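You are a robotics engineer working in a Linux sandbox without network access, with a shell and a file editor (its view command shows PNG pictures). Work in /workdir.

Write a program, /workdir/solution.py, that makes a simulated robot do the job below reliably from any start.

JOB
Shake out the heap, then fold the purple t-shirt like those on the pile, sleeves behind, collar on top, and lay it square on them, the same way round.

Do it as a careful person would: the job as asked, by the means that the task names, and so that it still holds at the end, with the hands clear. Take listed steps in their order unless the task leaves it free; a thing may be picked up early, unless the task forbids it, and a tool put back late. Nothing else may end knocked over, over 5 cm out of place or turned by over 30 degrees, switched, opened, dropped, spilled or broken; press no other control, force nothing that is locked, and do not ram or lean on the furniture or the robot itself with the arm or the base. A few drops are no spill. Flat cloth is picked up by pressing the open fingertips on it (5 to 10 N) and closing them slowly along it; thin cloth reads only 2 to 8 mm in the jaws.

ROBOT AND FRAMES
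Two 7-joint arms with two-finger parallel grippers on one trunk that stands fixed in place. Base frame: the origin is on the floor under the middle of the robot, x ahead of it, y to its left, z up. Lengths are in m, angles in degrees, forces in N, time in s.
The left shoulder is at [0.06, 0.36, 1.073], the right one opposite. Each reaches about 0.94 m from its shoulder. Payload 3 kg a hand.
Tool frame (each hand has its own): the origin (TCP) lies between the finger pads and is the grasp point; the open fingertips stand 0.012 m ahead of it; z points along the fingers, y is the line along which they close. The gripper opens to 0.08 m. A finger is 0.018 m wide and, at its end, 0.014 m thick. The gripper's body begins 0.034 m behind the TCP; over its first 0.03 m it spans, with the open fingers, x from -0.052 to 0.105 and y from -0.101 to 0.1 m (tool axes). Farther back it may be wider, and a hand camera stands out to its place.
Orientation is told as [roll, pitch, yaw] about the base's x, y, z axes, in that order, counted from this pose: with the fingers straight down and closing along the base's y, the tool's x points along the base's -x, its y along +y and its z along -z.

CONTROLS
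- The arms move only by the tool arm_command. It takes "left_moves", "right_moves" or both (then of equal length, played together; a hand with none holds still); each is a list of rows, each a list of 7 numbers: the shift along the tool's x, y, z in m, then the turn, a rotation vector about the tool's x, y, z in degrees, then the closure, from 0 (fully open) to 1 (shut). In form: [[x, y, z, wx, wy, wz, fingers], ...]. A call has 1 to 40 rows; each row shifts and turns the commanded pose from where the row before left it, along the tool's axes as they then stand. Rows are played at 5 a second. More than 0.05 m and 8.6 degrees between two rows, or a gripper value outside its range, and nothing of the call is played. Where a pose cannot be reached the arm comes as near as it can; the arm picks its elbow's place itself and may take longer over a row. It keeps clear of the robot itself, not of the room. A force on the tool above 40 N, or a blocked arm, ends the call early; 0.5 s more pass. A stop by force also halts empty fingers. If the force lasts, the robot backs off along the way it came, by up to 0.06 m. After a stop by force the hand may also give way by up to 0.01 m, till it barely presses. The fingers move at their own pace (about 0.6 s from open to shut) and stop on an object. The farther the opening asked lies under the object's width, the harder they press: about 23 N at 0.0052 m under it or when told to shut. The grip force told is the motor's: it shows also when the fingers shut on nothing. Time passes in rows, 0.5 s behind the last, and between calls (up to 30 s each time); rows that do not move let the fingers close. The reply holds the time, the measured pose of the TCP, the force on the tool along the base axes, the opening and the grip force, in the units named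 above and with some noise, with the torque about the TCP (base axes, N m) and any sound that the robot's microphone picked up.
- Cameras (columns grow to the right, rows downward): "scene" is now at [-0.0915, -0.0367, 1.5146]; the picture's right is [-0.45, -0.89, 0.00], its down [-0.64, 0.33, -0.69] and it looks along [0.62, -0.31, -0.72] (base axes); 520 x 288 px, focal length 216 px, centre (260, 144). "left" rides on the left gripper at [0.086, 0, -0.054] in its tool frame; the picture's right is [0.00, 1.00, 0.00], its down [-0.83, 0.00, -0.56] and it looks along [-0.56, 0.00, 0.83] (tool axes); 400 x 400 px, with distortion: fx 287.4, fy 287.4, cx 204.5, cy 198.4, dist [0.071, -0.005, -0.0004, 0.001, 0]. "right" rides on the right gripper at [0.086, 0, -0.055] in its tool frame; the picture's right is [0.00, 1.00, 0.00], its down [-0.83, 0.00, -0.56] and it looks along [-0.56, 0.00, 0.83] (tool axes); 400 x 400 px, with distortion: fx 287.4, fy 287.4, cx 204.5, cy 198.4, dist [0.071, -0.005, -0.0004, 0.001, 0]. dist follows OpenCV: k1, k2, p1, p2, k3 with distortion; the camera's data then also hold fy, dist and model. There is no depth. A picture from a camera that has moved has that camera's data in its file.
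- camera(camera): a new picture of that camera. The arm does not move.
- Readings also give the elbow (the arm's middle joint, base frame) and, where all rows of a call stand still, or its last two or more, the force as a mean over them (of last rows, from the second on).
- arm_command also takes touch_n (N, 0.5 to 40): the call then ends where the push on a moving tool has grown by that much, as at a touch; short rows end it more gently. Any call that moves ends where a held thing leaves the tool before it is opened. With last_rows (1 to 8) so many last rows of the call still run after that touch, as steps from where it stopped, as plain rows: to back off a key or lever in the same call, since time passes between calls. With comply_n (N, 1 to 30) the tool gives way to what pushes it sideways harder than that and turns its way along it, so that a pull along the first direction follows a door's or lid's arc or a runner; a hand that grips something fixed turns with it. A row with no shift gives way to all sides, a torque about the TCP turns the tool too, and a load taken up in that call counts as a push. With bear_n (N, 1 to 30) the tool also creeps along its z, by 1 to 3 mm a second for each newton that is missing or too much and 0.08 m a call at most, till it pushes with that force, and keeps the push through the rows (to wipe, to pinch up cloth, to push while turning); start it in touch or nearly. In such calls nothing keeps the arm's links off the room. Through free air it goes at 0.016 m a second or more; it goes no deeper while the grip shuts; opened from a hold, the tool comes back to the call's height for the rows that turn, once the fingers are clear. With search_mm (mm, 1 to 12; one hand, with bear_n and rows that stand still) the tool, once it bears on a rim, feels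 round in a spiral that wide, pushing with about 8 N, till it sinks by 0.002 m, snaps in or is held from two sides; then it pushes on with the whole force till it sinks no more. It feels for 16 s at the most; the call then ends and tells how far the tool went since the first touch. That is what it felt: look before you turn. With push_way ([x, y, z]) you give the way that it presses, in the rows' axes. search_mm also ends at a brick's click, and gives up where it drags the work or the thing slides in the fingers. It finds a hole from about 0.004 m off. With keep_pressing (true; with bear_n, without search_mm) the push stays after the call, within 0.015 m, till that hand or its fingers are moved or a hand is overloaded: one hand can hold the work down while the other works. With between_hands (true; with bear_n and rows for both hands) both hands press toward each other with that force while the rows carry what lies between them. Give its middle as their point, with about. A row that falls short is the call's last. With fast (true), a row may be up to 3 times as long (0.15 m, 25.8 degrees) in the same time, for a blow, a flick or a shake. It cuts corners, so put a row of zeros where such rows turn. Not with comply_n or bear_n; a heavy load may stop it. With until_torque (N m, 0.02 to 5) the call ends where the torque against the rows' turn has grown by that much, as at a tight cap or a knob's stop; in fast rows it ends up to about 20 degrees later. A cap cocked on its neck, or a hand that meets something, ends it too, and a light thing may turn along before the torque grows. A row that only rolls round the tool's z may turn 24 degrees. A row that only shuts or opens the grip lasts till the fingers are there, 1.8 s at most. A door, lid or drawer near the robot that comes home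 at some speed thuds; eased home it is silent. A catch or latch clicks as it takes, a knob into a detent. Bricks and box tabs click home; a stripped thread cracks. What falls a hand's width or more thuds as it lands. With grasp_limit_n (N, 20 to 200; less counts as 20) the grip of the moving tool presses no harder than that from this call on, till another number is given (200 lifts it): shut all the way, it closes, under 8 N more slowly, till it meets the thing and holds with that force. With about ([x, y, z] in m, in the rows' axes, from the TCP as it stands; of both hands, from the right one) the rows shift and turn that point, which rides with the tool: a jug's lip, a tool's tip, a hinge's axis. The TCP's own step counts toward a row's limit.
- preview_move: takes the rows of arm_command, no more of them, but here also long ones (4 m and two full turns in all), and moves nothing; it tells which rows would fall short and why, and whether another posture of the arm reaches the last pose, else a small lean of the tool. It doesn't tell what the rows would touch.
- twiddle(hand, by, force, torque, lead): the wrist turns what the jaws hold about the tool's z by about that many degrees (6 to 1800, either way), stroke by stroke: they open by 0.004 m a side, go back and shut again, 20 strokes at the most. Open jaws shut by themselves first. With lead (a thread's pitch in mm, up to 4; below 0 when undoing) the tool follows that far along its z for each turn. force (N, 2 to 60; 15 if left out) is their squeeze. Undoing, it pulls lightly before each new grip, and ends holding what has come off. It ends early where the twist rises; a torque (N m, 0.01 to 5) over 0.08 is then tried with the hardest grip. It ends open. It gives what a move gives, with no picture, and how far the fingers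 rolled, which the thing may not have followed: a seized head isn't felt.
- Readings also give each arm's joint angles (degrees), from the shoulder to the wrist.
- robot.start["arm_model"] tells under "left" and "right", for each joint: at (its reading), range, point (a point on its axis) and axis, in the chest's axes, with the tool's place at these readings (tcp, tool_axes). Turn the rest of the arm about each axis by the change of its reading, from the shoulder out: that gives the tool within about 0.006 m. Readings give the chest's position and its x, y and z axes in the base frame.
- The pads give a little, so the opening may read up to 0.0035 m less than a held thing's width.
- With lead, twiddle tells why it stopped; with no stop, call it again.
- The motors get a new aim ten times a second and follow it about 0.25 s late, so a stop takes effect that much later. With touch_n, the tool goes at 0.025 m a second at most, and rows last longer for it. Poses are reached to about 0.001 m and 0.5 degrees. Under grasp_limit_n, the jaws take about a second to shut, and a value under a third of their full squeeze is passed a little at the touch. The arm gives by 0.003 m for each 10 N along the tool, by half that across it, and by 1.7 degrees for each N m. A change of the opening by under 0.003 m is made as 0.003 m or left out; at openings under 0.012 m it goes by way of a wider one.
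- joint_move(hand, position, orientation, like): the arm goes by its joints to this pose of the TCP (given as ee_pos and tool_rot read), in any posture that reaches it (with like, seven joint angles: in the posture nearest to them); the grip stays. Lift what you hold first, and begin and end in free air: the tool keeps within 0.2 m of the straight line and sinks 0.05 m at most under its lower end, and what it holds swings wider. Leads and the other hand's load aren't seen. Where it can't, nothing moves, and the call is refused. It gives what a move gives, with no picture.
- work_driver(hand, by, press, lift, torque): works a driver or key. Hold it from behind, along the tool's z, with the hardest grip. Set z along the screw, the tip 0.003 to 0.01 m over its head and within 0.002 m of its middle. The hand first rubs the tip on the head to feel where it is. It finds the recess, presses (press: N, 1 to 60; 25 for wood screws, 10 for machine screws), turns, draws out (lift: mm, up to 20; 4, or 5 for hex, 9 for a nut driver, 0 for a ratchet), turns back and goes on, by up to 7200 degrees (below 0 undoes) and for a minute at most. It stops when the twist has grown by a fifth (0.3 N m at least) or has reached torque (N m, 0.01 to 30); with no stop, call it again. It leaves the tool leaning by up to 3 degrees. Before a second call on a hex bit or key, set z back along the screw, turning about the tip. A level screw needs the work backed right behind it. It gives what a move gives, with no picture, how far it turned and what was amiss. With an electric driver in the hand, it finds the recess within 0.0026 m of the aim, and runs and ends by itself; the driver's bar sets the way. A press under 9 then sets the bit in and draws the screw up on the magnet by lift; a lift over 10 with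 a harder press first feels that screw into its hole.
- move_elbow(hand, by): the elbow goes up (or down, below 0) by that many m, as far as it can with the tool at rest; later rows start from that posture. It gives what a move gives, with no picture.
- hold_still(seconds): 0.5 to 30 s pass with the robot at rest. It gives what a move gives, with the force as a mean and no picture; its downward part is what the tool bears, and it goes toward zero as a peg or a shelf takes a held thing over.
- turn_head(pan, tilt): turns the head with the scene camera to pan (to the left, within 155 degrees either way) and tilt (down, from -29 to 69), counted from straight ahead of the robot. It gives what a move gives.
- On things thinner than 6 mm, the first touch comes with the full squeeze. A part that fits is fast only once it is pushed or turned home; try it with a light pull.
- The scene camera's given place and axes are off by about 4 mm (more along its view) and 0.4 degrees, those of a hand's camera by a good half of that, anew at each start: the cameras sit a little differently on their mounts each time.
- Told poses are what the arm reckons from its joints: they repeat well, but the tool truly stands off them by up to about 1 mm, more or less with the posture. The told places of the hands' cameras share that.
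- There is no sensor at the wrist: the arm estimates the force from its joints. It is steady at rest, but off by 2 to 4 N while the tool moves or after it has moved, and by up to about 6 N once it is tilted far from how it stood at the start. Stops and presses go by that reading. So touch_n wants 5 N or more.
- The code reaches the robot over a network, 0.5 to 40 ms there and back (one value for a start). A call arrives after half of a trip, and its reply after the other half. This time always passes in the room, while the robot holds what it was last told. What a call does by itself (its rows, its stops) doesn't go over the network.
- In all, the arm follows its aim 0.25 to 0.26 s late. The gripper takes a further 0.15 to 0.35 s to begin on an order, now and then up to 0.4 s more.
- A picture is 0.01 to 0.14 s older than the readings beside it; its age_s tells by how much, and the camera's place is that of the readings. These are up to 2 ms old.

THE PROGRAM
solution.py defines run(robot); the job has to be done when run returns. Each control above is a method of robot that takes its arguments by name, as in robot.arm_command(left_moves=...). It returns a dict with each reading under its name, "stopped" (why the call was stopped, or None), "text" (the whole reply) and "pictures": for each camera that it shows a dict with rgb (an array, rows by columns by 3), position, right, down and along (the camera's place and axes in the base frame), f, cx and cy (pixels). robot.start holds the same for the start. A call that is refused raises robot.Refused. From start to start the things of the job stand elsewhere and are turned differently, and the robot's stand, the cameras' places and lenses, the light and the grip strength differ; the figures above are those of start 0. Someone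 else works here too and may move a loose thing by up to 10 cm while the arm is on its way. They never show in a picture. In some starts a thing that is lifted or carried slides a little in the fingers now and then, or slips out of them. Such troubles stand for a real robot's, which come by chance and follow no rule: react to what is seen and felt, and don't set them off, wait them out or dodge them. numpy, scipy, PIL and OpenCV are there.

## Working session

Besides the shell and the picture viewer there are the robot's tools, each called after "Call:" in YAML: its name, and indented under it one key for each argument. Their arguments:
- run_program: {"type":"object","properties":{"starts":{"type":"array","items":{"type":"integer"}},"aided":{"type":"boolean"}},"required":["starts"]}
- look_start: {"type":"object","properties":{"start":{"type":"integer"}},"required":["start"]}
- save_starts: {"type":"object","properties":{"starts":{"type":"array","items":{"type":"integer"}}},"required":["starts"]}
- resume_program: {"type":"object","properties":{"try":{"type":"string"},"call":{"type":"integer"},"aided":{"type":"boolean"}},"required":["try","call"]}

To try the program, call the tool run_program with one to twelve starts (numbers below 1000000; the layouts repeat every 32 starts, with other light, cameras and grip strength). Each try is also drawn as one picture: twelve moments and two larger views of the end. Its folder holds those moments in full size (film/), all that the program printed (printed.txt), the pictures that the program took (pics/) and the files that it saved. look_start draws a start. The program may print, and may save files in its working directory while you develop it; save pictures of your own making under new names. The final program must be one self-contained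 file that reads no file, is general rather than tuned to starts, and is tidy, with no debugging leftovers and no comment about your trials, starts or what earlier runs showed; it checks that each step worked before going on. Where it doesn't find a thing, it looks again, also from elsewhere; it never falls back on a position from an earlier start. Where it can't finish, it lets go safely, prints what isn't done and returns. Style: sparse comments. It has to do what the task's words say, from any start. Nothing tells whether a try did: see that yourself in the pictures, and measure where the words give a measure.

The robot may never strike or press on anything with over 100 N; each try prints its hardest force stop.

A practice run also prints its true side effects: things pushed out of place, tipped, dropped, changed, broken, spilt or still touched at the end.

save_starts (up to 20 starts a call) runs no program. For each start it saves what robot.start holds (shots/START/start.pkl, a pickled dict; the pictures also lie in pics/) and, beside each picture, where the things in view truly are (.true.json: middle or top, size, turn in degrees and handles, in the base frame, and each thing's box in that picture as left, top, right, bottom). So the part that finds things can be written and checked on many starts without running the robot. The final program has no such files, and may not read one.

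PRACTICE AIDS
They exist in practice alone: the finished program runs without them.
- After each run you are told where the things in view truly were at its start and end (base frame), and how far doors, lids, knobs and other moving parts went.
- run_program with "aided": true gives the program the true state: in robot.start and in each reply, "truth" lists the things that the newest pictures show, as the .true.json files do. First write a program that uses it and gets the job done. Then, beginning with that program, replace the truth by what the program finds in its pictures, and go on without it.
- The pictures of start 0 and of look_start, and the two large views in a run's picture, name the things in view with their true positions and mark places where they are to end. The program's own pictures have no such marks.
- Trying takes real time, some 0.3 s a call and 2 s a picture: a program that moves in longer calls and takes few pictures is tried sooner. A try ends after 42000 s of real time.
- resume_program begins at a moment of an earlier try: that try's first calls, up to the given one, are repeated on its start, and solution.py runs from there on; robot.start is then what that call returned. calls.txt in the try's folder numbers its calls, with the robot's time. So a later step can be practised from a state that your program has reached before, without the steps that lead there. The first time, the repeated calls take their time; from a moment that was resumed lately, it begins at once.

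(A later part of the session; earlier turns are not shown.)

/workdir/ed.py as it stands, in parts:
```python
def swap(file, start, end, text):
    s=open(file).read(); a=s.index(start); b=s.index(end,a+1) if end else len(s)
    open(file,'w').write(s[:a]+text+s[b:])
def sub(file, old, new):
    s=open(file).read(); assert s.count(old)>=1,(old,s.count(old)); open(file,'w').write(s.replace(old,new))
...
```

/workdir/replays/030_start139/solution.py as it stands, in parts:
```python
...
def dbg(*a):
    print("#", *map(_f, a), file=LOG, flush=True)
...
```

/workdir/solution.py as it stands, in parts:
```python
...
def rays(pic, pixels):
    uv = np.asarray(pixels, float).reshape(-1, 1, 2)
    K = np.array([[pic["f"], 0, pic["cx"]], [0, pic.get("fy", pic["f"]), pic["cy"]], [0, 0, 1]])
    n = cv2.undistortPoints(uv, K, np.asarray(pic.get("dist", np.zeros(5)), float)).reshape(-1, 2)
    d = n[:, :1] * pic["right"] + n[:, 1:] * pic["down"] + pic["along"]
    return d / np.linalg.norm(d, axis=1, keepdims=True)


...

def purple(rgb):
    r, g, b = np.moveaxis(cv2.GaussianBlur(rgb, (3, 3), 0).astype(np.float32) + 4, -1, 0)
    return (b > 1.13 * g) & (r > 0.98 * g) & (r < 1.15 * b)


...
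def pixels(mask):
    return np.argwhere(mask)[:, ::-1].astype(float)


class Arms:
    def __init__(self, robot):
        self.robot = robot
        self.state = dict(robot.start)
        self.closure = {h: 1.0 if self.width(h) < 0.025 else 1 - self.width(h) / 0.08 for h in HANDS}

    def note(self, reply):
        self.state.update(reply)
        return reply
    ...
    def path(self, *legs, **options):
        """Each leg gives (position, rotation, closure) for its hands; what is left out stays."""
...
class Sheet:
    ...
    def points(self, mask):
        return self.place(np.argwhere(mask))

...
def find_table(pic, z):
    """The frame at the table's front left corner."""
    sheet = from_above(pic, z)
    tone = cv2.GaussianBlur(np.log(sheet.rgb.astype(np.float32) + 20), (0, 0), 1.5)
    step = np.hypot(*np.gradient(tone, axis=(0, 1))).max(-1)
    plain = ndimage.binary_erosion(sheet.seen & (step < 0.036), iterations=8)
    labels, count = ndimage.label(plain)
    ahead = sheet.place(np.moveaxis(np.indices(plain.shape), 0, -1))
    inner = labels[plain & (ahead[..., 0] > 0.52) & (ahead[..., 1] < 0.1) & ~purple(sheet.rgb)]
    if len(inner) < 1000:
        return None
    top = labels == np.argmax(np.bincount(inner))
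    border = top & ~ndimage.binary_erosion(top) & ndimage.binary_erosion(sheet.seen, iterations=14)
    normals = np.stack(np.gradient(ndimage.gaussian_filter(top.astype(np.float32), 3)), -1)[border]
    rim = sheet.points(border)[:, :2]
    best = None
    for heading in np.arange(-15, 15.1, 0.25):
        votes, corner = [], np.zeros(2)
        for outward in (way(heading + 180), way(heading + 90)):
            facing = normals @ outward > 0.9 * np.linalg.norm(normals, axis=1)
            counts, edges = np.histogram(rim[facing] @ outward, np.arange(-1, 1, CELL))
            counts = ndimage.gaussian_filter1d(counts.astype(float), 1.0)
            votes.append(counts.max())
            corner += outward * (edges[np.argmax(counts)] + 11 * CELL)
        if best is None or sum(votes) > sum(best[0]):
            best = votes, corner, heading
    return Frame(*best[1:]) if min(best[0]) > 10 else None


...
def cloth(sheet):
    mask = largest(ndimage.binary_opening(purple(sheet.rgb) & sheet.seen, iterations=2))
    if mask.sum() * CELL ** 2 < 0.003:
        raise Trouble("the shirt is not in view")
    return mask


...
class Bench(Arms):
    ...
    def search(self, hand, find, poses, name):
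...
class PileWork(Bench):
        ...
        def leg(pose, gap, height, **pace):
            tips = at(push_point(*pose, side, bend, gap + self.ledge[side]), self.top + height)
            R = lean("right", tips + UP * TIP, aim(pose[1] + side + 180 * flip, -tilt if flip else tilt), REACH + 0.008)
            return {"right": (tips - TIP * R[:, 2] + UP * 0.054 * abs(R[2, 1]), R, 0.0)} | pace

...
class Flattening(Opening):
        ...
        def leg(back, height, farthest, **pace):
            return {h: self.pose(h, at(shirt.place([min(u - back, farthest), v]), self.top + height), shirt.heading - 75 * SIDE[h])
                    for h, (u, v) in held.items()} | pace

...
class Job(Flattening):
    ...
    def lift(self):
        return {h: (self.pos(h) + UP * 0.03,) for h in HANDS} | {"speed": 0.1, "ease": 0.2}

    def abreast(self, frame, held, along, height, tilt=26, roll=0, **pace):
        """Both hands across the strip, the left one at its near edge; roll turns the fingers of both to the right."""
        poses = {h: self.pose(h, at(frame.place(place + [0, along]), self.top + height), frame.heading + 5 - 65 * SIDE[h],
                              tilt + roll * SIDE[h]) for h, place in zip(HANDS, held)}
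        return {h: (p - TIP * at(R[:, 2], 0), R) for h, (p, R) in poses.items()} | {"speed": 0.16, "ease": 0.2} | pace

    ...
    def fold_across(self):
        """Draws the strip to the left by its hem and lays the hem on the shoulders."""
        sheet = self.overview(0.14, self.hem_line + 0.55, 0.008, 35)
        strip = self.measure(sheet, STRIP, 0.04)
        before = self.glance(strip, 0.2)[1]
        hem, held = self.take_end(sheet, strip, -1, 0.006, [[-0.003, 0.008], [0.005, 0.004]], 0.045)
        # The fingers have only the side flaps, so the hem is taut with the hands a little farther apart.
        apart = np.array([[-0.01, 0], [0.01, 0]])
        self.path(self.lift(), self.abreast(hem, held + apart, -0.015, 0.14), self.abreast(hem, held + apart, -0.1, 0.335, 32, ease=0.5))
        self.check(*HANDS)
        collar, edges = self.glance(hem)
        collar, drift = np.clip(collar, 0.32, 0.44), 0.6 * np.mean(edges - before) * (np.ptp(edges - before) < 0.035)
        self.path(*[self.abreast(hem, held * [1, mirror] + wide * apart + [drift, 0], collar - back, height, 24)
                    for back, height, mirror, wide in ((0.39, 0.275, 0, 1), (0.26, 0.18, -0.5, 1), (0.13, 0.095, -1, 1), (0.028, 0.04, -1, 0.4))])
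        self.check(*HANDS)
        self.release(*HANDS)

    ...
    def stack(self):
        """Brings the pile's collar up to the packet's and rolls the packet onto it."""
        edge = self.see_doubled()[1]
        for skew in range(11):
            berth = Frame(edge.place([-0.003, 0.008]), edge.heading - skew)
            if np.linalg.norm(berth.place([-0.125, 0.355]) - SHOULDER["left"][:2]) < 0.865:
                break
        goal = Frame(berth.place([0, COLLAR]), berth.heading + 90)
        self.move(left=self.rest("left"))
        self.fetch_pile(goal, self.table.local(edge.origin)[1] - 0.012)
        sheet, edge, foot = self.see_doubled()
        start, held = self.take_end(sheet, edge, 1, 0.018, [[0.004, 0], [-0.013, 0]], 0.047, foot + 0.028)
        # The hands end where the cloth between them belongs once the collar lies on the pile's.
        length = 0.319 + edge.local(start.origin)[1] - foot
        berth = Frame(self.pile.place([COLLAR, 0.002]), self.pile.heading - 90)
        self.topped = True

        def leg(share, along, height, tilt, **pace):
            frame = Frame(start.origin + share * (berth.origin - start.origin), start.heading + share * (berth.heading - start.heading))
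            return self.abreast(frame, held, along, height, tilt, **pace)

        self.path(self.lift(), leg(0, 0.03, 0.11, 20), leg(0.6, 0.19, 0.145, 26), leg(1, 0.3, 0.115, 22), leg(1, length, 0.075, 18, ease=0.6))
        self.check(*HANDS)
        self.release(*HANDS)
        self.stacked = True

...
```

```bash
cd /workdir && ls -d dev_035 && cat > unused.py <<'E'
import ast,re,collections
src=open('solution.py').read()
t=ast.parse(src)
words=collections.Counter(re.findall(r'[A-Za-z_]\w*',src))
for n in ast.walk(t):
    if isinstance(n,(ast.FunctionDef,ast.ClassDef)) and words[n.name]<2: print('unused def',n.name)
for n in t.body:
    if isinstance(n,ast.Assign):
        for x in ast.walk(n):
            if isinstance(x,ast.Name) and isinstance(x.ctx,ast.Store) and words[x.id]<2: print('unused const',x.id)
for f in ast.walk(t):
    if isinstance(f,ast.FunctionDef):
        st={x.id for x in ast.walk(f) if isinstance(x,ast.Name) and isinstance(x.ctx,ast.Store)}|{a.arg for a in f.args.args}
        ld={x.id for x in ast.walk(f) if isinstance(x,ast.Name) and isinstance(x.ctx,ast.Load)}
        u=st-ld-{'_','self'}
        if u: print(f.name,u)
for i,l in enumerate(src.split('\n'),1):
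    if len(l)>140: print(i,len(l))
    if re.search(r'dbg|VAR|truth|#D|open\(',l): print('left',i,l)
E
python3 unused.py; cat res.py; cat build.sh; cat sm.sh; cat ed.py
```

```text
dev_035
unused def on_plane
find_table {'count'}
merit {'inward'}
1114 146
1163 142
from hang import *
import tools; tools.dbg=lambda *a:None
# res.py 027_84 ... : pile before, shirt just laid, shirt at the end, all in the pile's frame
def crop(pic,F,z,res=0.001):
    U,V=np.meshgrid(np.arange(0.24,-0.24,-res),np.arange(-0.2,0.2,res),indexing='ij')
    P=np.dstack([F.place(np.stack([U,V],-1)),U*0+z]); uv=project(pic,P).astype(np.float32)
    return cv2.remap(pic['rgb'],uv[...,0],uv[...,1],cv2.INTER_CUBIC)
def cont(m): return max(cv2.findContours(m.astype(np.uint8),cv2.RETR_EXTERNAL,cv2.CHAIN_APPROX_NONE)[0],key=len)
def ext(m):
    if not m.any(): return np.zeros(4,int)
    r,c=np.nonzero(m); return np.array([c.min()-200,c.max()-200,240-r.max(),240-r.min()])
def mid(m):
    rows=[np.nonzero(x)[0] for x in m[120:380]]; cols=[np.nonzero(x)[0] for x in m.T[100:300]]
    return np.round([np.median([x[0] for x in rows if len(x)])-200,np.median([x[-1] for x in rows if len(x)])-200,240-np.median([x[-1] for x in cols if len(x)]),240-np.median([x[0] for x in cols if len(x)])])
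ims=[]
for a in sys.argv[1:]:
    run=glob.glob('runs/%s_*start%s'%tuple(a.split('_')))[0]; S=states(run)
    J=[i for i,s in enumerate(S) if 'judge' in s['where']]
    if not J: print(a,'no judge'); continue
    j=J[-1]; top=S[j]['top']; b=[s for s in S[:j] if 'see_pile' in s['where']][-1]
    pic=load(b['file']); F=find_pile(pic,top+0.036,90); im0=crop(pic,F,top+0.029)
    r,g,bl=np.moveaxis(im0.astype(float)+8,-1,0); y=np.log(g/bl); y0=np.percentile(y,85)
    ym=largest(ndimage.binary_opening(ndimage.binary_fill_holes((y>y0-0.3)&(r>0.9*g)&(r<1.4*g)&(np.log(r/g)<0.4*y)&(abs(np.arange(400)-200)<146)),iterations=5))
    im1=crop(load(S[j]['file']),F,top+0.045); m1=largest(ndimage.binary_fill_holes(purple(im1)))
    pic=load(S[-1]['file']); G=find_pile(pic,top+0.045,0,True) or F; im2=crop(pic,G,top+0.045); m2=largest(ndimage.binary_fill_holes(purple(im2)))
    print(a,'(left right fold collar) pile',ext(ym),'| shirt extreme',ext(m1)-ext(ym),'median',mid(m1)-mid(ym),'| size',np.diff(ext(ym))[::2],np.diff(ext(m1))[::2],'end',np.diff(ext(m2))[::2])
    for im in (im0,im1): cv2.drawContours(im,[cont(ym)],0,(255,0,0),1)
    cv2.putText(im0,a,(3,470),0,0.7,(255,0,0),2)
    ims+=[x[...,::-1].copy() for x in (im0,im1,im2)]
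mont(ims,'pics/m.png',6 if len(ims)>6 else 3,0.76 if len(ims)>6 else 1.2)
#!/bin/bash
cd /workdir
if [ "$1" = final ]; then cat dev/base.py dev/vis.py dev/shirt.py dev/pile.py dev/job.py | grep -v '#D$' > solution.py
else cat dev/base.py dev/vis.py dev/shirt.py dev/pile.py dev/job.py dev/dbg.py $1 > solution.py; fi
python3 -m py_compile solution.py
for r in runs/$1_start*; do echo "== $r"; awk '/^[0-9]/{c=$1;t=int($2)} /^# hang/{h=$3" "$4} /^# length/{printf "L%s(%s) ", $3, c} /^# hold/{$1="";$2="";print c,t,$0,h} /^# flat/{print c,t,"flat",$5,$7; next} /^# (TROUBLE|box|berth|judge|unwind)/{print c,t,$0}' $r/trace.txt | sed 's/Frame//g' | cut -c1-120; done
def swap(file, start, end, text):
    s=open(file).read(); a=s.index(start); b=s.index(end,a+1) if end else len(s)
    open(file,'w').write(s[:a]+text+s[b:])
def sub(file, old, new):
    s=open(file).read(); assert s.count(old)>=1,(old,s.count(old)); open(file,'w').write(s.replace(old,new))
J,B,V,S='dev/job.py','dev/base.py','dev/vis.py','dev/shirt.py'
```

```bash
cd /workdir && grep -n "on_plane\|rays(\|pixels(" dev/*.py | head -20; grep -n "on_plane\|rays(\|pixels(" solution.py; grep -n -B1 -A3 "length = min(top" dev/job.py; cat dev/dbg.py; cat tools.py; cat hang.py; ls runs | tail -30; ls runs/033_start200 runs/033_start200/pics | head -60; head -c 1500 runs/033_start200/calls.txt
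```

```text
dev/base.py:122:def rays(pic, pixels):
dev/base.py:130:def on_plane(pic, pixels, point, normal=UP):
dev/base.py:131:    d = rays(pic, pixels)
dev/base.py:152:def pixels(mask):
dev/base_old.py:76:def rays(pic, pixels):
dev/base_old.py:84:def on_plane(pic, pixels, point, normal=UP):
dev/base_old.py:85:    d = rays(pic, pixels)
dev/base_old.py:101:def pixels(mask):
dev/e2.py:25:        P=on_plane(pic,pixels(m),top,np.array([1.,0,0]))
dev/e2.py:36:        px=pixels(m); px=px[rays(pic,px)[:,2]<-0.3]
dev/e2.py:37:        P=on_plane(pic,px,UP*(zt+0.008))[:,:2]
122:def rays(pic, pixels):
130:def on_plane(pic, pixels, point, normal=UP):
131:    d = rays(pic, pixels)
152:def pixels(mask):
327-        sheet = upright(self.look("scene"), top + [0, 0.1, 0], top - [0, 0.1, 0])
328:        length = min(top[2] - sheet.points(cloth(sheet))[:, 2].min(), 0.83)
329-        dbg("length", length)  #D
330-        return length
331-


import sys, time
LOG = open("trace.txt", "w")
def _f(x):
    if isinstance(x, Frame): return "Frame(%s,%.1f)" % (_f(x.origin), x.heading)
    if isinstance(x, dict): return "{" + ",".join("%s:%s" % (k, _f(v)) for k, v in x.items()) + "}"
    if isinstance(x, (list, tuple, np.ndarray)): return "[" + ",".join(map(_f, x)) + "]"
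    return "%.4g" % round(x, 4) if isinstance(x, (float, np.floating)) else str(x)
def dbg(*a):
    print("#", *map(_f, a), file=LOG, flush=True)
LAST = []
def snap(sheet):
    im = sheet.rgb[..., ::-1].copy(); im[~sheet.seen] //= 3
    LAST[:] = [sheet, im, "v%03d.jpg" % CALLS[0]]
    cv2.imwrite(LAST[2], im, [cv2.IMWRITE_JPEG_QUALITY, 95])
def mark(points, r=4):
    if not LAST: return
    for c in LAST[0].cell(np.array(points)[:, :2]): cv2.circle(LAST[1], (int(c[1]), int(c[0])), r, (0, 255, 0) if r > 1 else (0, 0, 255), 1)
    cv2.imwrite(LAST[2], LAST[1], [cv2.IMWRITE_JPEG_QUALITY, 95])
_note = Arms.note
CALLS = [0]
def _noted(self, reply):
    _note(self, reply); CALLS[0] += 1
    f, names = sys._getframe(1), []
    while f and f.f_code.co_name != "run":
        if f.f_code.co_name not in ("play", "path", "move", "<listcomp>"): names.append(f.f_code.co_name)
        f = f.f_back
    s = self.state
    if reply.get("pictures") and names[0] == "look":
        print("%d %.1f %s %s" % (CALLS[0], s["time"], "<".join(names[:3]), list(reply["pictures"])), file=LOG)
        for x in reply.get("truth", []):
            if "purple" in x["name"]: print("    T", _f(x.get("own_corners")), _f(x.get("neck")), x.get("lies_open"), file=LOG)
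            if "folded" in x["name"] and set(names) & {"see_pile"}: print("    P", x["name"][7], x["centre"], x["yaw"] + 90, file=LOG)
    else:
        print("%d %.1f %s" % (CALLS[0], s["time"], "<".join(names[:3])), time.strftime("%H:%M:%S"), reply.get("stopped") or "", file=LOG)
        for h in HANDS:
            print("    " + h[0], _f(s[h + "_ee_pos"]), _f(np.round(s[h + "_tool_rot"])), "F", _f(s[h + "_contact_force"]), "w", s[h + "_width"], s[h + "_grip_force"], "e", _f(np.round(s[h + "_elbow"], 2)), "q", _f(np.round(s[h + "_joint angles"])), file=LOG)
        for l in s["text"].split("\n"):
            if l and not l.startswith(("left_", "right_", "chest", "head", "time", "taken", "left joints allow", "right joints allow", "stopped")): print("    !", l, file=LOG)
    LOG.flush()
    return reply
Arms.note = _noted
import json,glob,sys,numpy as np,cv2
from mont import mont
exec(open('/workdir/dev/base.py').read())
exec(open('/workdir/dev/vis.py').read())
def load(f,w=0.08):
    f=f.replace('.png','')
    p=json.load(open(f+'.json'))
    for k in ('position','right','down','along','dist'):
        if k in p: p[k]=np.array(p[k],float)
    p['rgb']=cv2.imread(f+'.png')[...,::-1].copy()
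    if 'dist' in p:
        y=p['right'];z=-0.5632*p['down']+0.8264*p['along'];x=np.cross(y,z);R=np.column_stack([x,y,z])
        p['tcp']=p['position']-R@[0.086,0,-0.054]
        p['fingers']=finger_corners(p['tcp'],R,w)
    return p
def wall(p,x,y0=0.45,y1=-0.65,z0=1.6,z1=0.7,res=0.002):
    Z,Y=np.meshgrid(np.arange(z0,z1,-res),np.arange(y0,y1,-res),indexing='ij')
    uv=project(p,np.stack([Z*0+x,Y,Z],-1)).astype(np.float32)
    return cv2.remap(p['rgb'][...,::-1],uv[...,0],uv[...,1],cv2.INTER_CUBIC)
def top(p,z,x0=1.1,x1=0.3,y0=0.3,y1=-0.95,res=0.002,grid=True):
    X,Y=np.meshgrid(np.arange(x0,x1,-res),np.arange(y0,y1,-res),indexing='ij')
    uv=project(p,np.stack([X,Y,X*0+z],-1)).astype(np.float32)
    im=cv2.remap(p['rgb'][...,::-1],uv[...,0],uv[...,1],cv2.INTER_CUBIC)
    if grid:
        for x in np.arange(0,1.3,0.1):
            for y in np.arange(-1.2,0.5,0.1):
                cv2.circle(im,(int(round((y0-y)/res)),int(round((x0-x)/res))),2 if abs(y)<1e-6 or abs(x-0.5)<1e-6 else 1,(0,0,255),-1)
    return im
exec(open('/workdir/dev/shirt.py').read())
from tools import *
import re,os
def states(run):
    L=open(run+'/trace.txt').read().split('\n'); out=[]; P={}
    fs=sorted(glob.glob(run+'/pics/*.png'),key=lambda f:int(os.path.basename(f).split('_')[0]))
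    fs=[f for f in fs if not os.path.basename(f).startswith('000')]; k=0; fs=fs[len(fs)-sum(bool(re.match(r'\d+ \S+ look',l)) for l in L):]
    for i,l in enumerate(L):
        if l.startswith('    l ') or l.startswith('    r '): P[l[4]]=np.array(eval(l.split()[1])); P[l[4]+'w']=float(l.split()[6])
        if l.startswith('# survey'): P['top']=float(l.split()[2])
        if re.match(r'\d+ \S+ look',l):
            T=None
            if L[i+1].startswith('    T'): t=L[i+1].split(); T=np.array(eval(t[1])+[eval(t[2])])
            out.append(dict(P,file=fs[k],call=int(l.split()[0]),where=l.split()[2],T=T)); k+=1
    return out
if __name__=='__main__':
    ims=[]
    for run in sys.argv[1:]:
        S=states(run)
        for s,n in zip(S,S[1:]+[{'where':''}]):
            if 'spread' in s['where'] and 'spread' not in n['where']:
                sh=upright(load(s['file']),s['l'],s['r']); im=sh.rgb[:360,40:510,::-1].copy()
                im=np.clip(im*1.5,0,255).astype(np.uint8)
                if s['T'] is not None:
                    for k,c in enumerate(sh.cell(s['T'])): cv2.putText(im,'HHCCN'[k],(int(c[1])-44,int(c[0])+5),0,0.7,(0,200,0),2)
                cv2.putText(im,s['file'][5:16]+' %d'%s['call'],(3,350),0,0.7,(0,0,255),2); ims.append(im)
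        while len(ims)%5 and len(sys.argv)<8: ims.append(ims[0]*0)
    mont(ims,'pics/m.png',5,0.72)
032_start170
032_start172
032_start174
032_start176
032_start179
032_start180
033_start192
033_start196
033_start198
033_start200
033_start203
033_start205
033_start207
033_start208
033_start209
033_start210
033_start213
033_start214
034_start170
034_start174
034_start179
034_start192
034_start196
034_start198
034_start200
034_start205
034_start208
034_start209
034_start213
034_start214
runs/033_start200:
calls.txt
film
film.png
pics
printed.txt
solution.py
trace.txt
v013.jpg
v020.jpg
v026.jpg
v038.jpg
v045.jpg
v061.jpg
v073.jpg
v087.jpg
v098.jpg
v110.jpg
v119.jpg
v120.jpg
v124.jpg
v130.jpg
v134.jpg
v140.jpg
v176.jpg
v183.jpg

runs/033_start200/pics:
000_left.json
000_left.png
000_right.json
000_right.png
000_scene.json
000_scene.png
002_left.json
002_left.png
007_right.json
007_right.png
012_right.json
012_right.png
014_left.json
014_left.png
015_right.json
015_right.png
021_scene.json
021_scene.png
025_right.json
025_right.png
031_scene.json
031_scene.png
033_left.json
033_left.png
039_scene.json
039_scene.png
041_scene.json
041_scene.png
043_scene.json
043_scene.png
048_right.json
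048_right.png
1 1.6 s arm_command
2 1.6 s camera
3 3.4 s arm_command
4 6.6 s arm_command
5 7.5 s arm_command
6 7.6 s camera
7 8.9 s turn_head
8 16.3 s arm_command
9 18.6 s arm_command
10 18.6 s camera
11 21.1 s arm_command
12 21.1 s camera
13 21.2 s camera
14 23.4 s arm_command
15 25.1 s arm_command
16 30.5 s arm_command
17 30.5 s camera
18 35.2 s arm_command
19 37.9 s arm_command
20 37.9 s camera
21 40.3 s arm_command
22 43.0 s arm_command
23 48.4 s arm_command
24 48.4 s camera
25 51.8 s arm_command
26 51.9 s camera
27 53.9 s arm_command
28 56.6 s arm_command
29 60.6 s arm_command
30 60.6 s camera
31 61.9 s arm_command
32 61.9 s camera
33 63.2 s arm_command
34 63.2 s camera
35 67.8 s arm_command
36 70.1 s arm_command
37 73.4 s arm_command
38 73.5 s camera
39 76.3 s arm_command
40 79.7 s arm_command
41 81.0 s arm_command
42 87.3 s arm_command
43 87.3 s camera
44 91.2 s arm_command
45 91.2 s camera
46 93.2 s arm_command
47 96.4 s arm_command
48 101.0 s arm_command
49 102.4 s move_elbow
50 102.4 s camera
51 103.5 s arm_command
52 103.5 s camera
53 104.7 s arm_command
54 104.7 s camera
55 105.8 s arm_command
56 105.8 s camera
57 109.7 s arm_command
58 111.3 s arm_command
59 114.1 s arm_command
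60 118.3 s joint_move
61 118.3 s camera
62 120.6 s arm_command
63 123.3 s arm_command
64 127.3 s arm_command
65 127.3 s camera
66 128.6 s arm_command
67 128.6 s camera
68 129.8 s arm_command
69 129.8 s camera
70 133.5 s arm_command
71 135.1 s arm_command
72 136.7 s arm_command
73 136.7 s camera
74 138.8
```

```bash
cd /workdir && cat > e35.py <<'E'
from ed import *
swap(B,'def rays(pic, pixels):','def purple(','')
swap(B,'def pixels(mask):','class Arms','')
sub(V,'labels, count = ndimage.label(plain)','labels = ndimage.label(plain)[0]')
sub(J,'''        length = min(top[2] - sheet.points(cloth(sheet))[:, 2].min(), 0.83)
        dbg("length", length)  #D
        return length
''','''        dbg("length", min(top[2] - sheet.points(cloth(sheet))[:, 2].min(), 0.83))  #D
        return min(top[2] - sheet.points(cloth(sheet))[:, 2].min(), 0.83)
''')
sub(J,'''        self.path(*[self.abreast(hem, held * [1, mirror] + wide * apart + [drift, 0], collar - back, height, 24)
                    for back, height, mirror, wide in ((0.39, 0.275, 0, 1), (0.26, 0.18, -0.5, 1), (0.13, 0.095, -1, 1), (0.028, 0.04, -1, 0.4))])
''','''        arc = ((0.39, 0.275, 0, 1), (0.26, 0.18, -0.5, 1), (0.13, 0.095, -1, 1), (0.028, 0.04, -1, 0.4))
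        self.path(*[self.abreast(hem, held * [1, mirror] + wide * apart + [drift, 0], collar - back, height, 24)
                    for back, height, mirror, wide in arc])
''')
sub(J,'''        self.path(self.lift(), leg(0, 0.03, 0.11, 20), leg(0.6, 0.19, 0.145, 26), leg(1, 0.3, 0.115, 22), leg(1, length, 0.075, 18, ease=0.6))
''','''        self.path(self.lift(), leg(0, 0.03, 0.11, 20), leg(0.6, 0.19, 0.145, 26), leg(1, 0.3, 0.115, 22),
                  leg(1, length, 0.075, 18, ease=0.6))
''')
E
PYTHONPATH=. python3 e35.py && cat mk.sh && timeout 500 bash mk.sh 0 2>&1 | tail -5; ./build.sh final && python3 unused.py; wc -l solution.py; rm -rf dev_035; cp -r dev dev_035; cp solution.py final_035.py
```

```text
cd /workdir; for s in "$@"; do python3 mock.py $s > /tmp/m$s 2>&1 & done; wait; for s in "$@"; do echo == $s; tail -n 25 /tmp/m$s; grep -h '^#' mock/$s/trace.txt | grep 'packet\|handy\|plan' | cut -c1-150; done
# plan 0.0851 [[0,0.085,6.889]]
# plan 0.0295 [[0,0.0295,1.044]]
# plan 0.0014 []
# plan 0.563 [[180,0.1466,-237.9],[270,0.1141,-234.1],[270,0.2204,-84.81]]
# plan 0.4088 [[270,0.085,-297.7],[270,0.2574,-78.03]]
merit {'inward'}
1227 solution.py
```

Call:
run_program:
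  starts: [215,216,217,218,219,220,221,222,223,226,229,234]

```text
start 215: the program ran to its end; ended at 1427 s after 694 calls; force stops 0; side effects: none; picture: runs/035_start215/film.png
truly, at the start (base frame, m): purple t-shirt middle [0.684, -0.215, 0.783], its own corners (two of the hem, then the upper outer ends) [[0.58, -0.119, 0.744], [0.692, -0.199, 0.743], [0.574, -0.249, 0.745], [0.654, -0.115, 0.743]], the middle of its top edge [0.807, -0.282, 0.751], 13% lying open
truly, at the end (base frame, m): purple t-shirt middle [0.802, -0.502, 0.795], its own corners (two of the hem, then the upper outer ends) [[0.952, -0.439, 0.791], [0.937, -0.518, 0.799], [0.873, -0.423, 0.795], [0.823, -0.427, 0.79]], the middle of its top edge [0.971, -0.479, 0.783], 26% lying open; paperback book middle [0.595, 0.492, 0.734], turned -81.0 degrees; paperback book middle [0.597, 0.489, 0.723], turned -85.0 degrees
truly, parts that move: high A sharp key turns from 0 (shut) to 5 (open) degrees: -0 at the start, -0 to -0 on the way, -0 at the end; high G sharp key turns from 0 (shut) to 5 (open) degrees: -0 at the start, -0 to -0 on the way, -0 at the end; top C key turns from 0 (shut) to 5 (open) degrees: -0 at the start, -0 to -0 on the way, -0 at the end; high B key turns from 0 (shut) to 5 (open) degrees: -0 at the start, -0 to -0 on the way, -0 at the end; high F key turns from 0 (shut) to 5 (open) degrees: -0 at the start, -0 to -0 on the way, -0 at the end; high E key turns from 0 (shut) to 5 (open) degrees: -0 at the start, -0 to -0 on the way, -0 at the end; middle B key turns from 0 (shut) to 5 (open) degrees: -0 at the start, -0 to -0 on the way, -0 at the end
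fold: the shirt does not lie neatly on the pile
fold: the shirt does not lie neatly on the pile
fold: the packet has a pleat

start 216: the program ran to its end; ended at 366 s after 164 calls; force stops 0; side effects: none; picture: runs/035_start216/film.png
truly, at the start (base frame, m): purple t-shirt middle [0.652, -0.275, 0.783], its own corners (two of the hem, then the upper outer ends) [[0.779, -0.337, 0.744], [0.649, -0.292, 0.743], [0.748, -0.211, 0.745], [0.709, -0.362, 0.743]], the middle of its top edge [0.515, -0.245, 0.751], 13% lying open
truly, at the end (base frame, m): purple t-shirt middle [0.697, -0.752, 0.796], its own corners (two of the hem, then the upper outer ends) [[0.824, -0.72, 0.791], [0.825, -0.776, 0.79], [0.764, -0.677, 0.811], [0.737, -0.66, 0.79]], the middle of its top edge [0.88, -0.735, 0.783], 27% lying open; paperback book middle [0.648, 0.431, 0.734], turned -88.0 degrees; paperback book middle [0.65, 0.428, 0.723], turned -92.0 degrees
truly, parts that move: high G sharp key turns from 0 (shut) to 5 (open) degrees: -0 at the start, -0 to -0 on the way, -0 at the end; high A sharp key turns from 0 (shut) to 5 (open) degrees: -0 at the start, -0 to -0 on the way, -0 at the end; high F sharp key turns from 0 (shut) to 5 (open) degrees: -0 at the start, -0 to -0 on the way, -0 at the end; top C key turns from 0 (shut) to 5 (open) degrees: -0 at the start, -0 to -0 on the way, -0 at the end
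fold: the shirt is not in view

start 217: the program ran to its end; ended at 396 s after 192 calls; force stops 0; side effects: none; picture: runs/035_start217/film.png
truly, at the start (base frame, m): purple t-shirt middle [0.625, -0.309, 0.783], its own corners (two of the hem, then the upper outer ends) [[0.551, -0.22, 0.742], [0.576, -0.279, 0.742], [0.528, -0.396, 0.751], [0.548, -0.308, 0.742]], the middle of its top edge [0.653, -0.38, 0.764], 13% lying open; paperback book middle [0.651, 0.387, 0.732], turned -90.0 degrees; paperback book middle [0.653, 0.384, 0.721], turned -94.0 degrees
truly, at the end (base frame, m): purple t-shirt middle [0.607, -0.7, 0.792], its own corners (two of the hem, then the upper outer ends) [[0.719, -0.658, 0.786], [0.748, -0.733, 0.785], [0.69, -0.634, 0.804], [0.698, -0.615, 0.793]], the middle of its top edge [0.79, -0.721, 0.784], 28% lying open; paperback book middle [0.651, 0.387, 0.732], turned -90.0 degrees; paperback book middle [0.653, 0.384, 0.721], turned -94.0 degrees
truly, parts that move: high A sharp key turns from 0 (shut) to 5 (open) degrees: -0 at the start, -0 to -0 on the way, -0 at the end; high G sharp key turns from 0 (shut) to 5 (open) degrees: -0 at the start, -0 to -0 on the way, -0 at the end; top C key turns from 0 (shut) to 5 (open) degrees: -0 at the start, -0 to -0 on the way, -0 at the end; high B key turns from 0 (shut) to 5 (open) degrees: -0 at the start, -0 to -0 on the way, -0 at the end; high F key turns from 0 (shut) to 5 (open) degrees: -0 at the start, -0 to -0 on the way, -0 at the end; high E key turns from 0 (shut) to 5 (open) degrees: -0 at the start, -0 to -0 on the way, -0 at the end; middle B key turns from 0 (shut) to 5 (open) degrees: -0 at the start, -0 to -0 on the way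, -0 at the end

start 218: the program ran to its end; ended at 784 s after 359 calls; force stops 0; side effects: none; picture: runs/035_start218/film.png
truly, at the start (base frame, m): purple t-shirt middle [0.686, -0.219, 0.786], its own corners (two of the hem, then the upper outer ends) [[0.546, -0.246, 0.747], [0.678, -0.204, 0.746], [0.648, -0.328, 0.748], [0.587, -0.184, 0.746]], the middle of its top edge [0.813, -0.161, 0.754], 13% lying open
truly, at the end (base frame, m): purple t-shirt middle [0.778, -0.629, 0.797], its own corners (two of the hem, then the upper outer ends) [[0.907, -0.515, 0.792], [0.917, -0.634, 0.792], [0.832, -0.552, 0.805], [0.858, -0.553, 0.795]], the middle of its top edge [0.955, -0.608, 0.786], 28% lying open; paperback book middle [0.603, 0.489, 0.737], turned -81.0 degrees; paperback book middle [0.605, 0.486, 0.726], turned -85.0 degrees
truly, parts that move: high G sharp key turns from 0 (shut) to 5 (open) degrees: -0 at the start, -0 to -0 on the way, -0 at the end; high A sharp key turns from 0 (shut) to 5 (open) degrees: -0 at the start, -0 to -0 on the way, -0 at the end; high F sharp key turns from 0 (shut) to 5 (open) degrees: -0 at the start, -0 to -0 on the way, -0 at the end; top C key turns from 0 (shut) to 5 (open) degrees: -0 at the start, -0 to -0 on the way, -0 at the end
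fold: the shirt does not lie neatly on the pile

start 219: the program ran to its end; ended at 781 s after 382 calls; force stops 0; side effects: none; picture: runs/035_start219/film.png
truly, at the start (base frame, m): purple t-shirt middle [0.712, -0.154, 0.792], its own corners (two of the hem, then the upper outer ends) [[0.726, -0.296, 0.752], [0.695, -0.161, 0.752], [0.817, -0.202, 0.753], [0.668, -0.249, 0.752]], the middle of its top edge [0.664, -0.023, 0.76], 13% lying open; paperback book middle [0.578, 0.542, 0.743], turned -78.0 degrees; paperback book middle [0.581, 0.54, 0.732], turned -82.0 degrees
truly, at the end (base frame, m): purple t-shirt middle [0.778, -0.547, 0.804], its own corners (two of the hem, then the upper outer ends) [[0.937, -0.501, 0.804], [0.927, -0.571, 0.8], [0.828, -0.471, 0.81], [0.816, -0.498, 0.798]], the middle of its top edge [0.945, -0.523, 0.798], 26% lying open; paperback book middle [0.578, 0.542, 0.743], turned -78.0 degrees; paperback book middle [0.581, 0.54, 0.732], turned -82.0 degrees
truly, parts that move: high A sharp key turns from 0 (shut) to 5 (open) degrees: -0 at the start, -0 to -0 on the way, -0 at the end; high G sharp key turns from 0 (shut) to 5 (open) degrees: -0 at the start, -0 to -0 on the way, -0 at the end; high F sharp key turns from 0 (shut) to 5 (open) degrees: -0 at the start, -0 to -0 on the way, -0 at the end; top C key turns from 0 (shut) to 5 (open) degrees: -0 at the start, -0 to -0 on the way, -0 at the end; high B key turns from 0 (shut) to 5 (open) degrees: -0 at the start, -0 to -0 on the way, -0 at the end; high A key turns from 0 (shut) to 5 (open) degrees: -0 at the start, -0 to -0 on the way, -0 at the end; high F key turns from 0 (shut) to 5 (open) degrees: -0 at the start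, -0 to -0 on the way, -0 at the end; high E key turns from 0 (shut) to 5 (open) degrees: -0 at the start, -0 to -0 on the way, -0 at the end
fold: the shirt does not lie neatly on the pile

start 220: the program ran to its end; ended at 1344 s after 696 calls; force stops 0; side effects: none; picture: runs/035_start220/film.png
truly, at the start (base frame, m): purple t-shirt middle [0.649, -0.265, 0.78], its own corners (two of the hem, then the upper outer ends) [[0.606, -0.372, 0.739], [0.646, -0.322, 0.739], [0.772, -0.309, 0.748], [0.685, -0.333, 0.739]], the middle of its top edge [0.698, -0.206, 0.761], 13% lying open
truly, at the end (base frame, m): purple t-shirt middle [0.743, -0.666, 0.792], its own corners (two of the hem, then the upper outer ends) [[0.896, -0.628, 0.785], [0.879, -0.72, 0.787], [0.8, -0.583, 0.805], [0.776, -0.583, 0.785]], the middle of its top edge [0.916, -0.659, 0.779], 27% lying open; paperback book middle [0.64, 0.449, 0.73], turned -86.0 degrees; paperback book middle [0.642, 0.446, 0.719], turned -90.0 degrees
truly, parts that move: high A sharp key turns from 0 (shut) to 5 (open) degrees: -0 at the start, -0 to -0 on the way, -0 at the end; high G sharp key turns from 0 (shut) to 5 (open) degrees: -0 at the start, -0 to -0 on the way, -0 at the end; high F sharp key turns from 0 (shut) to 5 (open) degrees: -0 at the start, -0 to -0 on the way, -0 at the end; high D sharp key turns from 0 (shut) to 5 (open) degrees: -0 at the start, -0 to -0 on the way, -0 at the end; top C key turns from 0 (shut) to 5 (open) degrees: -0 at the start, -0 to -0 on the way, -0 at the end; high B key turns from 0 (shut) to 5 (open) degrees: -0 at the start, -0 to -0 on the way, -0 at the end; high C sharp key turns from 0 (shut) to 5 (open) degrees: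 -0 at the start, -0 to -0 on the way, -0 at the end; high A key turns from 0 (shut) to 5 (open) degrees: -0 at the start, -0 to -0 on the way, -0 at the end
fold: the shirt's front does not show
fold: the shirt's front does not show
fold: the shirt's front does not show
fold: the shirt's front does not show

start 221: the program ran to its end; ended at 389 s after 189 calls; force stops 0; side effects: none; picture: runs/035_start221/film.png
truly, at the start (base frame, m): purple t-shirt middle [0.631, -0.346, 0.785], its own corners (two of the hem, then the upper outer ends) [[0.581, -0.45, 0.744], [0.625, -0.403, 0.744], [0.751, -0.398, 0.753], [0.663, -0.416, 0.744]], the middle of its top edge [0.684, -0.291, 0.766], 13% lying open; folded yellow t-shirt middle [0.638, -0.751, 0.772], turned -79.0 degrees; folded teal t-shirt middle [0.642, -0.759, 0.752], turned -81.0 degrees
truly, at the end (base frame, m): purple t-shirt middle [0.612, -0.754, 0.795], its own corners (two of the hem, then the upper outer ends) [[0.731, -0.703, 0.792], [0.736, -0.758, 0.789], [0.682, -0.676, 0.801], [0.674, -0.639, 0.796]], the middle of its top edge [0.793, -0.717, 0.783], 28% lying open; paperback book middle [0.675, 0.367, 0.735], turned -91.0 degrees; paperback book middle [0.677, 0.363, 0.724], turned -95.0 degrees
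truly, parts that move: top C key turns from 0 (shut) to 5 (open) degrees: -0 at the start, -0 to -0 on the way, -0 at the end; high B key turns from 0 (shut) to 5 (open) degrees: -0 at the start, -0 to -0 on the way, -0 at the end; middle F sharp key turns from 0 (shut) to 5 (open) degrees: -0 at the start, -0 to -0 on the way, -0 at the end

start 222: the program ran to its end; ended at 390 s after 193 calls; force stops 0; side effects: none; picture: runs/035_start222/film.png
truly, at the start (base frame, m): purple t-shirt middle [0.679, -0.161, 0.795], its own corners (two of the hem, then the upper outer ends) [[0.578, -0.217, 0.753], [0.641, -0.204, 0.753], [0.746, -0.274, 0.762], [0.664, -0.237, 0.753]], the middle of its top edge [0.755, -0.148, 0.775], 13% lying open
truly, at the end (base frame, m): purple t-shirt middle [0.786, -0.571, 0.803], its own corners (two of the hem, then the upper outer ends) [[0.908, -0.48, 0.807], [0.946, -0.59, 0.798], [0.848, -0.491, 0.809], [0.869, -0.529, 0.796]], the middle of its top edge [0.965, -0.556, 0.793], 28% lying open; paperback book middle [0.558, 0.531, 0.744], turned -77.0 degrees; paperback book middle [0.561, 0.528, 0.733], turned -81.0 degrees
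truly, parts that move: high A sharp key turns from 0 (shut) to 5 (open) degrees: -0 at the start, -0 to -0 on the way, -0 at the end; high G sharp key turns from 0 (shut) to 5 (open) degrees: -0 at the start, -0 to -0 on the way, -0 at the end; high F sharp key turns from 0 (shut) to 5 (open) degrees: -0 at the start, -0 to -0 on the way, -0 at the end; high D sharp key turns from 0 (shut) to 5 (open) degrees: -0 at the start, -0 to -0 on the way, -0 at the end; top C key turns from 0 (shut) to 5 (open) degrees: -0 at the start, -0 to -0 on the way, -0 at the end; high B key turns from 0 (shut) to 5 (open) degrees: -0 at the start, -0 to -0 on the way, -0 at the end; high C sharp key turns from 0 (shut) to 5 (open) degrees: -0 at the start, -0 to -0 on the way, -0 at the end; high A key turns from 0 (shut) to 5 (open) degrees: -0 at the start, -0 to -0 on the way, -0 at the end

start 223: the program ran to its end; ended at 478 s after 242 calls; force stops 0; side effects: none; picture: runs/035_start223/film.png
truly, at the start (base frame, m): purple t-shirt middle [0.707, -0.23, 0.791], its own corners (two of the hem, then the upper outer ends) [[0.82, -0.26, 0.75], [0.765, -0.226, 0.75], [0.736, -0.102, 0.759], [0.771, -0.186, 0.749]], the middle of its top edge [0.643, -0.188, 0.771], 13% lying open
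truly, at the end (base frame, m): purple t-shirt middle [0.755, -0.539, 0.8], its own corners (two of the hem, then the upper outer ends) [[0.887, -0.503, 0.797], [0.883, -0.599, 0.789], [0.847, -0.47, 0.802], [0.837, -0.537, 0.793]], the middle of its top edge [0.939, -0.577, 0.789], 28% lying open; paperback book middle [0.608, 0.486, 0.74], turned -81.0 degrees; paperback book middle [0.611, 0.483, 0.729], turned -85.0 degrees
truly, parts that move: high A sharp key turns from 0 (shut) to 5 (open) degrees: -0 at the start, -0 to -0 on the way, -0 at the end; high G sharp key turns from 0 (shut) to 5 (open) degrees: -0 at the start, -0 to -0 on the way, -0 at the end; high F sharp key turns from 0 (shut) to 5 (open) degrees: -0 at the start, -0 to -0 on the way, -0 at the end; top C key turns from 0 (shut) to 5 (open) degrees: -0 at the start, -0 to -0 on the way, -0 at the end; high B key turns from 0 (shut) to 5 (open) degrees: -0 at the start, -0 to -0 on the way, -0 at the end; high E key turns from 0 (shut) to 5 (open) degrees: -0 at the start, -0 to -0 on the way, -0 at the end; middle B key turns from 0 (shut) to 5 (open) degrees: -0 at the start, -0 to -0 on the way, -0 at the end

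start 226: the program ran to its end; ended at 422 s after 304 calls; force stops 0; side effects: tee pile was pushed out of place; picture: runs/035_start226/film.png
truly, at the start (base frame, m): purple t-shirt middle [0.673, -0.313, 0.794], its own corners (two of the hem, then the upper outer ends) [[0.789, -0.321, 0.753], [0.729, -0.298, 0.752], [0.678, -0.182, 0.762], [0.727, -0.258, 0.752]], the middle of its top edge [0.602, -0.284, 0.774], 13% lying open; folded yellow t-shirt middle [0.682, -0.672, 0.78], turned -81.0 degrees; folded teal t-shirt middle [0.686, -0.673, 0.76], turned -84.0 degrees
truly, at the end (base frame, m): purple t-shirt middle [0.699, 0.145, 0.701], its own corners (two of the hem, then the upper outer ends) [[0.529, 0.103, 0.757], [0.688, 0.023, 0.753], [0.653, 0.149, 0.709], [0.641, 0.105, 0.606]], the middle of its top edge [0.651, 0.163, 0.544], 19% lying open
truly, parts that move: high A sharp key turns from 0 (shut) to 5 (open) degrees: -0 at the start, -0 to -0 on the way, -0 at the end; high F sharp key turns from 0 (shut) to 5 (open) degrees: -0 at the start, -0 to -0 on the way, -0 at the end; top C key turns from 0 (shut) to 5 (open) degrees: -0 at the start, -0 to -0 on the way, -0 at the end; high B key turns from 0 (shut) to 5 (open) degrees: -0 at the start, -0 to -0 on the way, -0 at the end; high E key turns from 0 (shut) to 5 (open) degrees: -0 at the start, -0 to -0 on the way, -0 at the end; middle B key turns from 0 (shut) to 5 (open) degrees: -0 at the start, -0 to -0 on the way, -0 at the end; middle E key turns from 0 (shut) to 5 (open) degrees: -0 at the start, -0 to -0 on the way, -0 at the end; high G sharp key turns from 0 (shut) to 5 (open) degrees: -0 at the start, -0 to -0 on the way, -0 at the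 end
fold: the pile is not in view
fold: the pile is not in view
fold: the pile is not in view
fold: the pile is not in view
fold: the pile is not in view
fold: the pile is not in view
fold: the pile is not in view
fold: the pile is not in view
fold: the pile is not in view
fold: the pile is not in view
fold: the pile is not in view
fold: the pile is not in view
fold: the pile is not in view
fold: the pile is not in view
fold: the pile is not in view
Not done: the shirt does not lie neatly folded on the pile.
tidy: the pile is not in view
tidy: the pile is not in view
tidy: the pile is not in view
Not done: the pile is not back in its place.

start 229: the program ran to its end; ended at 1119 s after 545 calls; force stops 2, the hardest at 40 N; side effects: none; picture: runs/035_start229/film.png
truly, at the start (base frame, m): purple t-shirt middle [0.66, -0.269, 0.776], its own corners (two of the hem, then the upper outer ends) [[0.519, -0.258, 0.737], [0.657, -0.251, 0.736], [0.594, -0.363, 0.738], [0.575, -0.209, 0.736]], the middle of its top edge [0.798, -0.246, 0.744], 13% lying open
truly, at the end (base frame, m): purple t-shirt middle [0.733, -0.643, 0.787], its own corners (two of the hem, then the upper outer ends) [[0.876, -0.632, 0.785], [0.865, -0.719, 0.786], [0.811, -0.582, 0.792], [0.818, -0.558, 0.785]], the middle of its top edge [0.913, -0.656, 0.776], 27% lying open; paperback book middle [0.64, 0.444, 0.727], turned -86.0 degrees; paperback book middle [0.642, 0.441, 0.716], turned -90.0 degrees
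truly, parts that move: high A sharp key turns from 0 (shut) to 5 (open) degrees: -0 at the start, -0 to -0 on the way, -0 at the end; high G sharp key turns from 0 (shut) to 5 (open) degrees: -0 at the start, -0 to -0 on the way, -0 at the end; high F sharp key turns from 0 (shut) to 5 (open) degrees: -0 at the start, -0 to -0 on the way, -0 at the end; top C key turns from 0 (shut) to 5 (open) degrees: -0 at the start, -0 to -0 on the way, -0 at the end; high D sharp key turns from 0 (shut) to 5 (open) degrees: -0 at the start, -0 to -0 on the way, -0 at the end; high C sharp key turns from 0 (shut) to 5 (open) degrees: -0 at the start, -0 to -0 on the way, -0 at the end; high B key turns from 0 (shut) to 5 (open) degrees: -0 at the start, -0 to -0 on the way, -0 at the end; high A key turns from 0 (shut) to 5 (open) degrees: -0 at the start, -0 to -0 on the way, -0 at the end
fold: the left hand holds nothing
fold: the shirt does not lie neatly on the pile

start 234: the program ran to its end; ended at 866 s after 406 calls; force stops 0; side effects: none; picture: runs/035_start234/film.png
truly, at the start (base frame, m): purple t-shirt middle [0.676, -0.282, 0.783], its own corners (two of the hem, then the upper outer ends) [[0.781, -0.187, 0.744], [0.691, -0.291, 0.743], [0.652, -0.169, 0.745], [0.778, -0.261, 0.743]], the middle of its top edge [0.597, -0.397, 0.751], 13% lying open
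truly, at the end (base frame, m): purple t-shirt middle [0.721, -0.642, 0.795], its own corners (two of the hem, then the upper outer ends) [[0.863, -0.593, 0.791], [0.866, -0.645, 0.793], [0.784, -0.559, 0.802], [0.747, -0.57, 0.79]], the middle of its top edge [0.898, -0.65, 0.783], 27% lying open; paperback book middle [0.647, 0.425, 0.734], turned -86.0 degrees; paperback book middle [0.649, 0.422, 0.723], turned -90.0 degrees
truly, parts that move: top C key turns from 0 (shut) to 5 (open) degrees: -0 at the start, -0 to -0 on the way, -0 at the end; high B key turns from 0 (shut) to 5 (open) degrees: -0 at the start, -0 to -0 on the way, -0 at the end; high E key turns from 0 (shut) to 5 (open) degrees: -0 at the start, -0 to -0 on the way, -0 at the end; middle B key turns from 0 (shut) to 5 (open) degrees: -0 at the start, -0 to -0 on the way, -0 at the end
fold: the shirt does not lie neatly on the pile
```

```bash
cd /workdir && for r in runs/035_*; do echo $r $(ls $r/pics/*.png | wc -l) $(grep -c camera $r/calls.txt); done; ls runs/035_start226/film; ls runs/035_start226/pics/*.png | tr '\n' ' ' | sed 's#runs/035_start226/pics/##g'; cat runs/035_start226/pics/012_right.json; cat mont.py raw.py
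```

```text
runs/035_start215 220 217
runs/035_start216 55 52
runs/035_start217 63 60
runs/035_start218 110 107
runs/035_start219 122 119
runs/035_start220 231 228
runs/035_start221 62 59
runs/035_start222 64 61
runs/035_start223 78 75
runs/035_start226 109 106
runs/035_start229 170 167
runs/035_start234 130 127
00_0s.png
01_41s.png
02_65s.png
03_87s.png
04_109s.png
05_132s.png
06_162s.png
07_204s.png
08_251s.png
09_320s.png
10_377s.png
11_422s.png
000_left.png 000_right.png 000_scene.png 002_left.png 007_right.png 013_right.png 016_left.png 017_right.png 022_scene.png 026_right.png 032_scene.png 034_left.png 040_scene.png 042_scene.png 044_scene.png 046_scene.png 048_scene.png 050_scene.png 055_right.png 060_scene.png 062_scene.png 064_scene.png 069_left.png 074_scene.png 076_scene.png 078_scene.png 080_scene.png 085_right.png 090_scene.png 092_scene.png 094_scene.png 100_left.png 101_right.png 110_scene.png 112_scene.png 117_left.png 118_right.png 124_scene.png 126_scene.png 131_left.png 132_right.png 140_left.png 141_right.png 142_scene.png 148_scene.png 152_left.png 153_right.png 162_left.png 163_right.png 167_right.png 174_right.png 176_right.png 178_right.png 184_right.png 186_right.png 188_right.png 191_left.png 192_right.png 198_right.png 200_right.png 202_right.png 206_right.png 208_right.png 210_right.png 214_right.png 217_right.png 219_right.png 223_right.png 225_right.png 227_right.png 231_right.png 233_right.png 235_right.png 241_right.png 243_right.png 245_right.png 249_right.png 251_right.png 253_right.png 257_right.png 260_right.png 262_right.png 266_right.png 268_right.png 270_right.png 274_right.png 276_right.png 278_right.png 283_right.png 285_right.png 287_right.png 291_right.png 293_right.png 295_right.png 299_right.png 301_right.png 303_right.png 308_right.png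 310_right.png 312_right.png 316_right.png 318_right.png 320_right.png 324_right.png 326_right.png 328_right.png 333_right.png 335_right.png 337_right.png import sys,cv2,numpy as np
def mont(fs,out,cols,scale=1.0):
    ims=[cv2.imread(f) if isinstance(f,str) else f for f in fs]
    ims=[cv2.resize(i,None,fx=scale,fy=scale,interpolation=cv2.INTER_CUBIC if scale>1 else cv2.INTER_AREA) for i in ims]
    h=max(i.shape[0] for i in ims);w=max(i.shape[1] for i in ims)
    rows=(len(ims)+cols-1)//cols
    M=np.zeros((rows*h,cols*w,3),np.uint8)
    for k,i in enumerate(ims):
        M[k//cols*h:k//cols*h+i.shape[0],k%cols*w:k%cols*w+i.shape[1]]=i
        if isinstance(fs[k],str): cv2.putText(M,fs[k][-24:-4],(k%cols*w+3,k//cols*h+12),0,0.4,(0,0,255),1)
    cv2.imwrite(out,M)
if __name__=='__main__':
    mont(sys.argv[4:],sys.argv[1],int(sys.argv[2]),float(sys.argv[3]))
from hang import *
# raw.py COLS SCALE 018_0:117,119 ... : raw pictures by call number
ims=[]
for a in sys.argv[3:]:
    r,c=a.split(':'); S={s['call']:s for s in states(glob.glob('runs/%s_*start%s'%tuple(r.split('_')))[0])}
    for k in c.split(','):
        im=cv2.imread(S[int(k)]['file'])
        if im.shape[1]==520: im=cv2.resize(im[68:288,150:450],(545,400),interpolation=cv2.INTER_CUBIC)
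        cv2.putText(im,r+' '+k,(3,15),0,0.5,(0,0,255),1); ims.append(im)
mont(ims,'pics/m.png',int(sys.argv[1]),float(sys.argv[2]))cat: runs/035_start226/pics/012_right.json: No such file or directory
```

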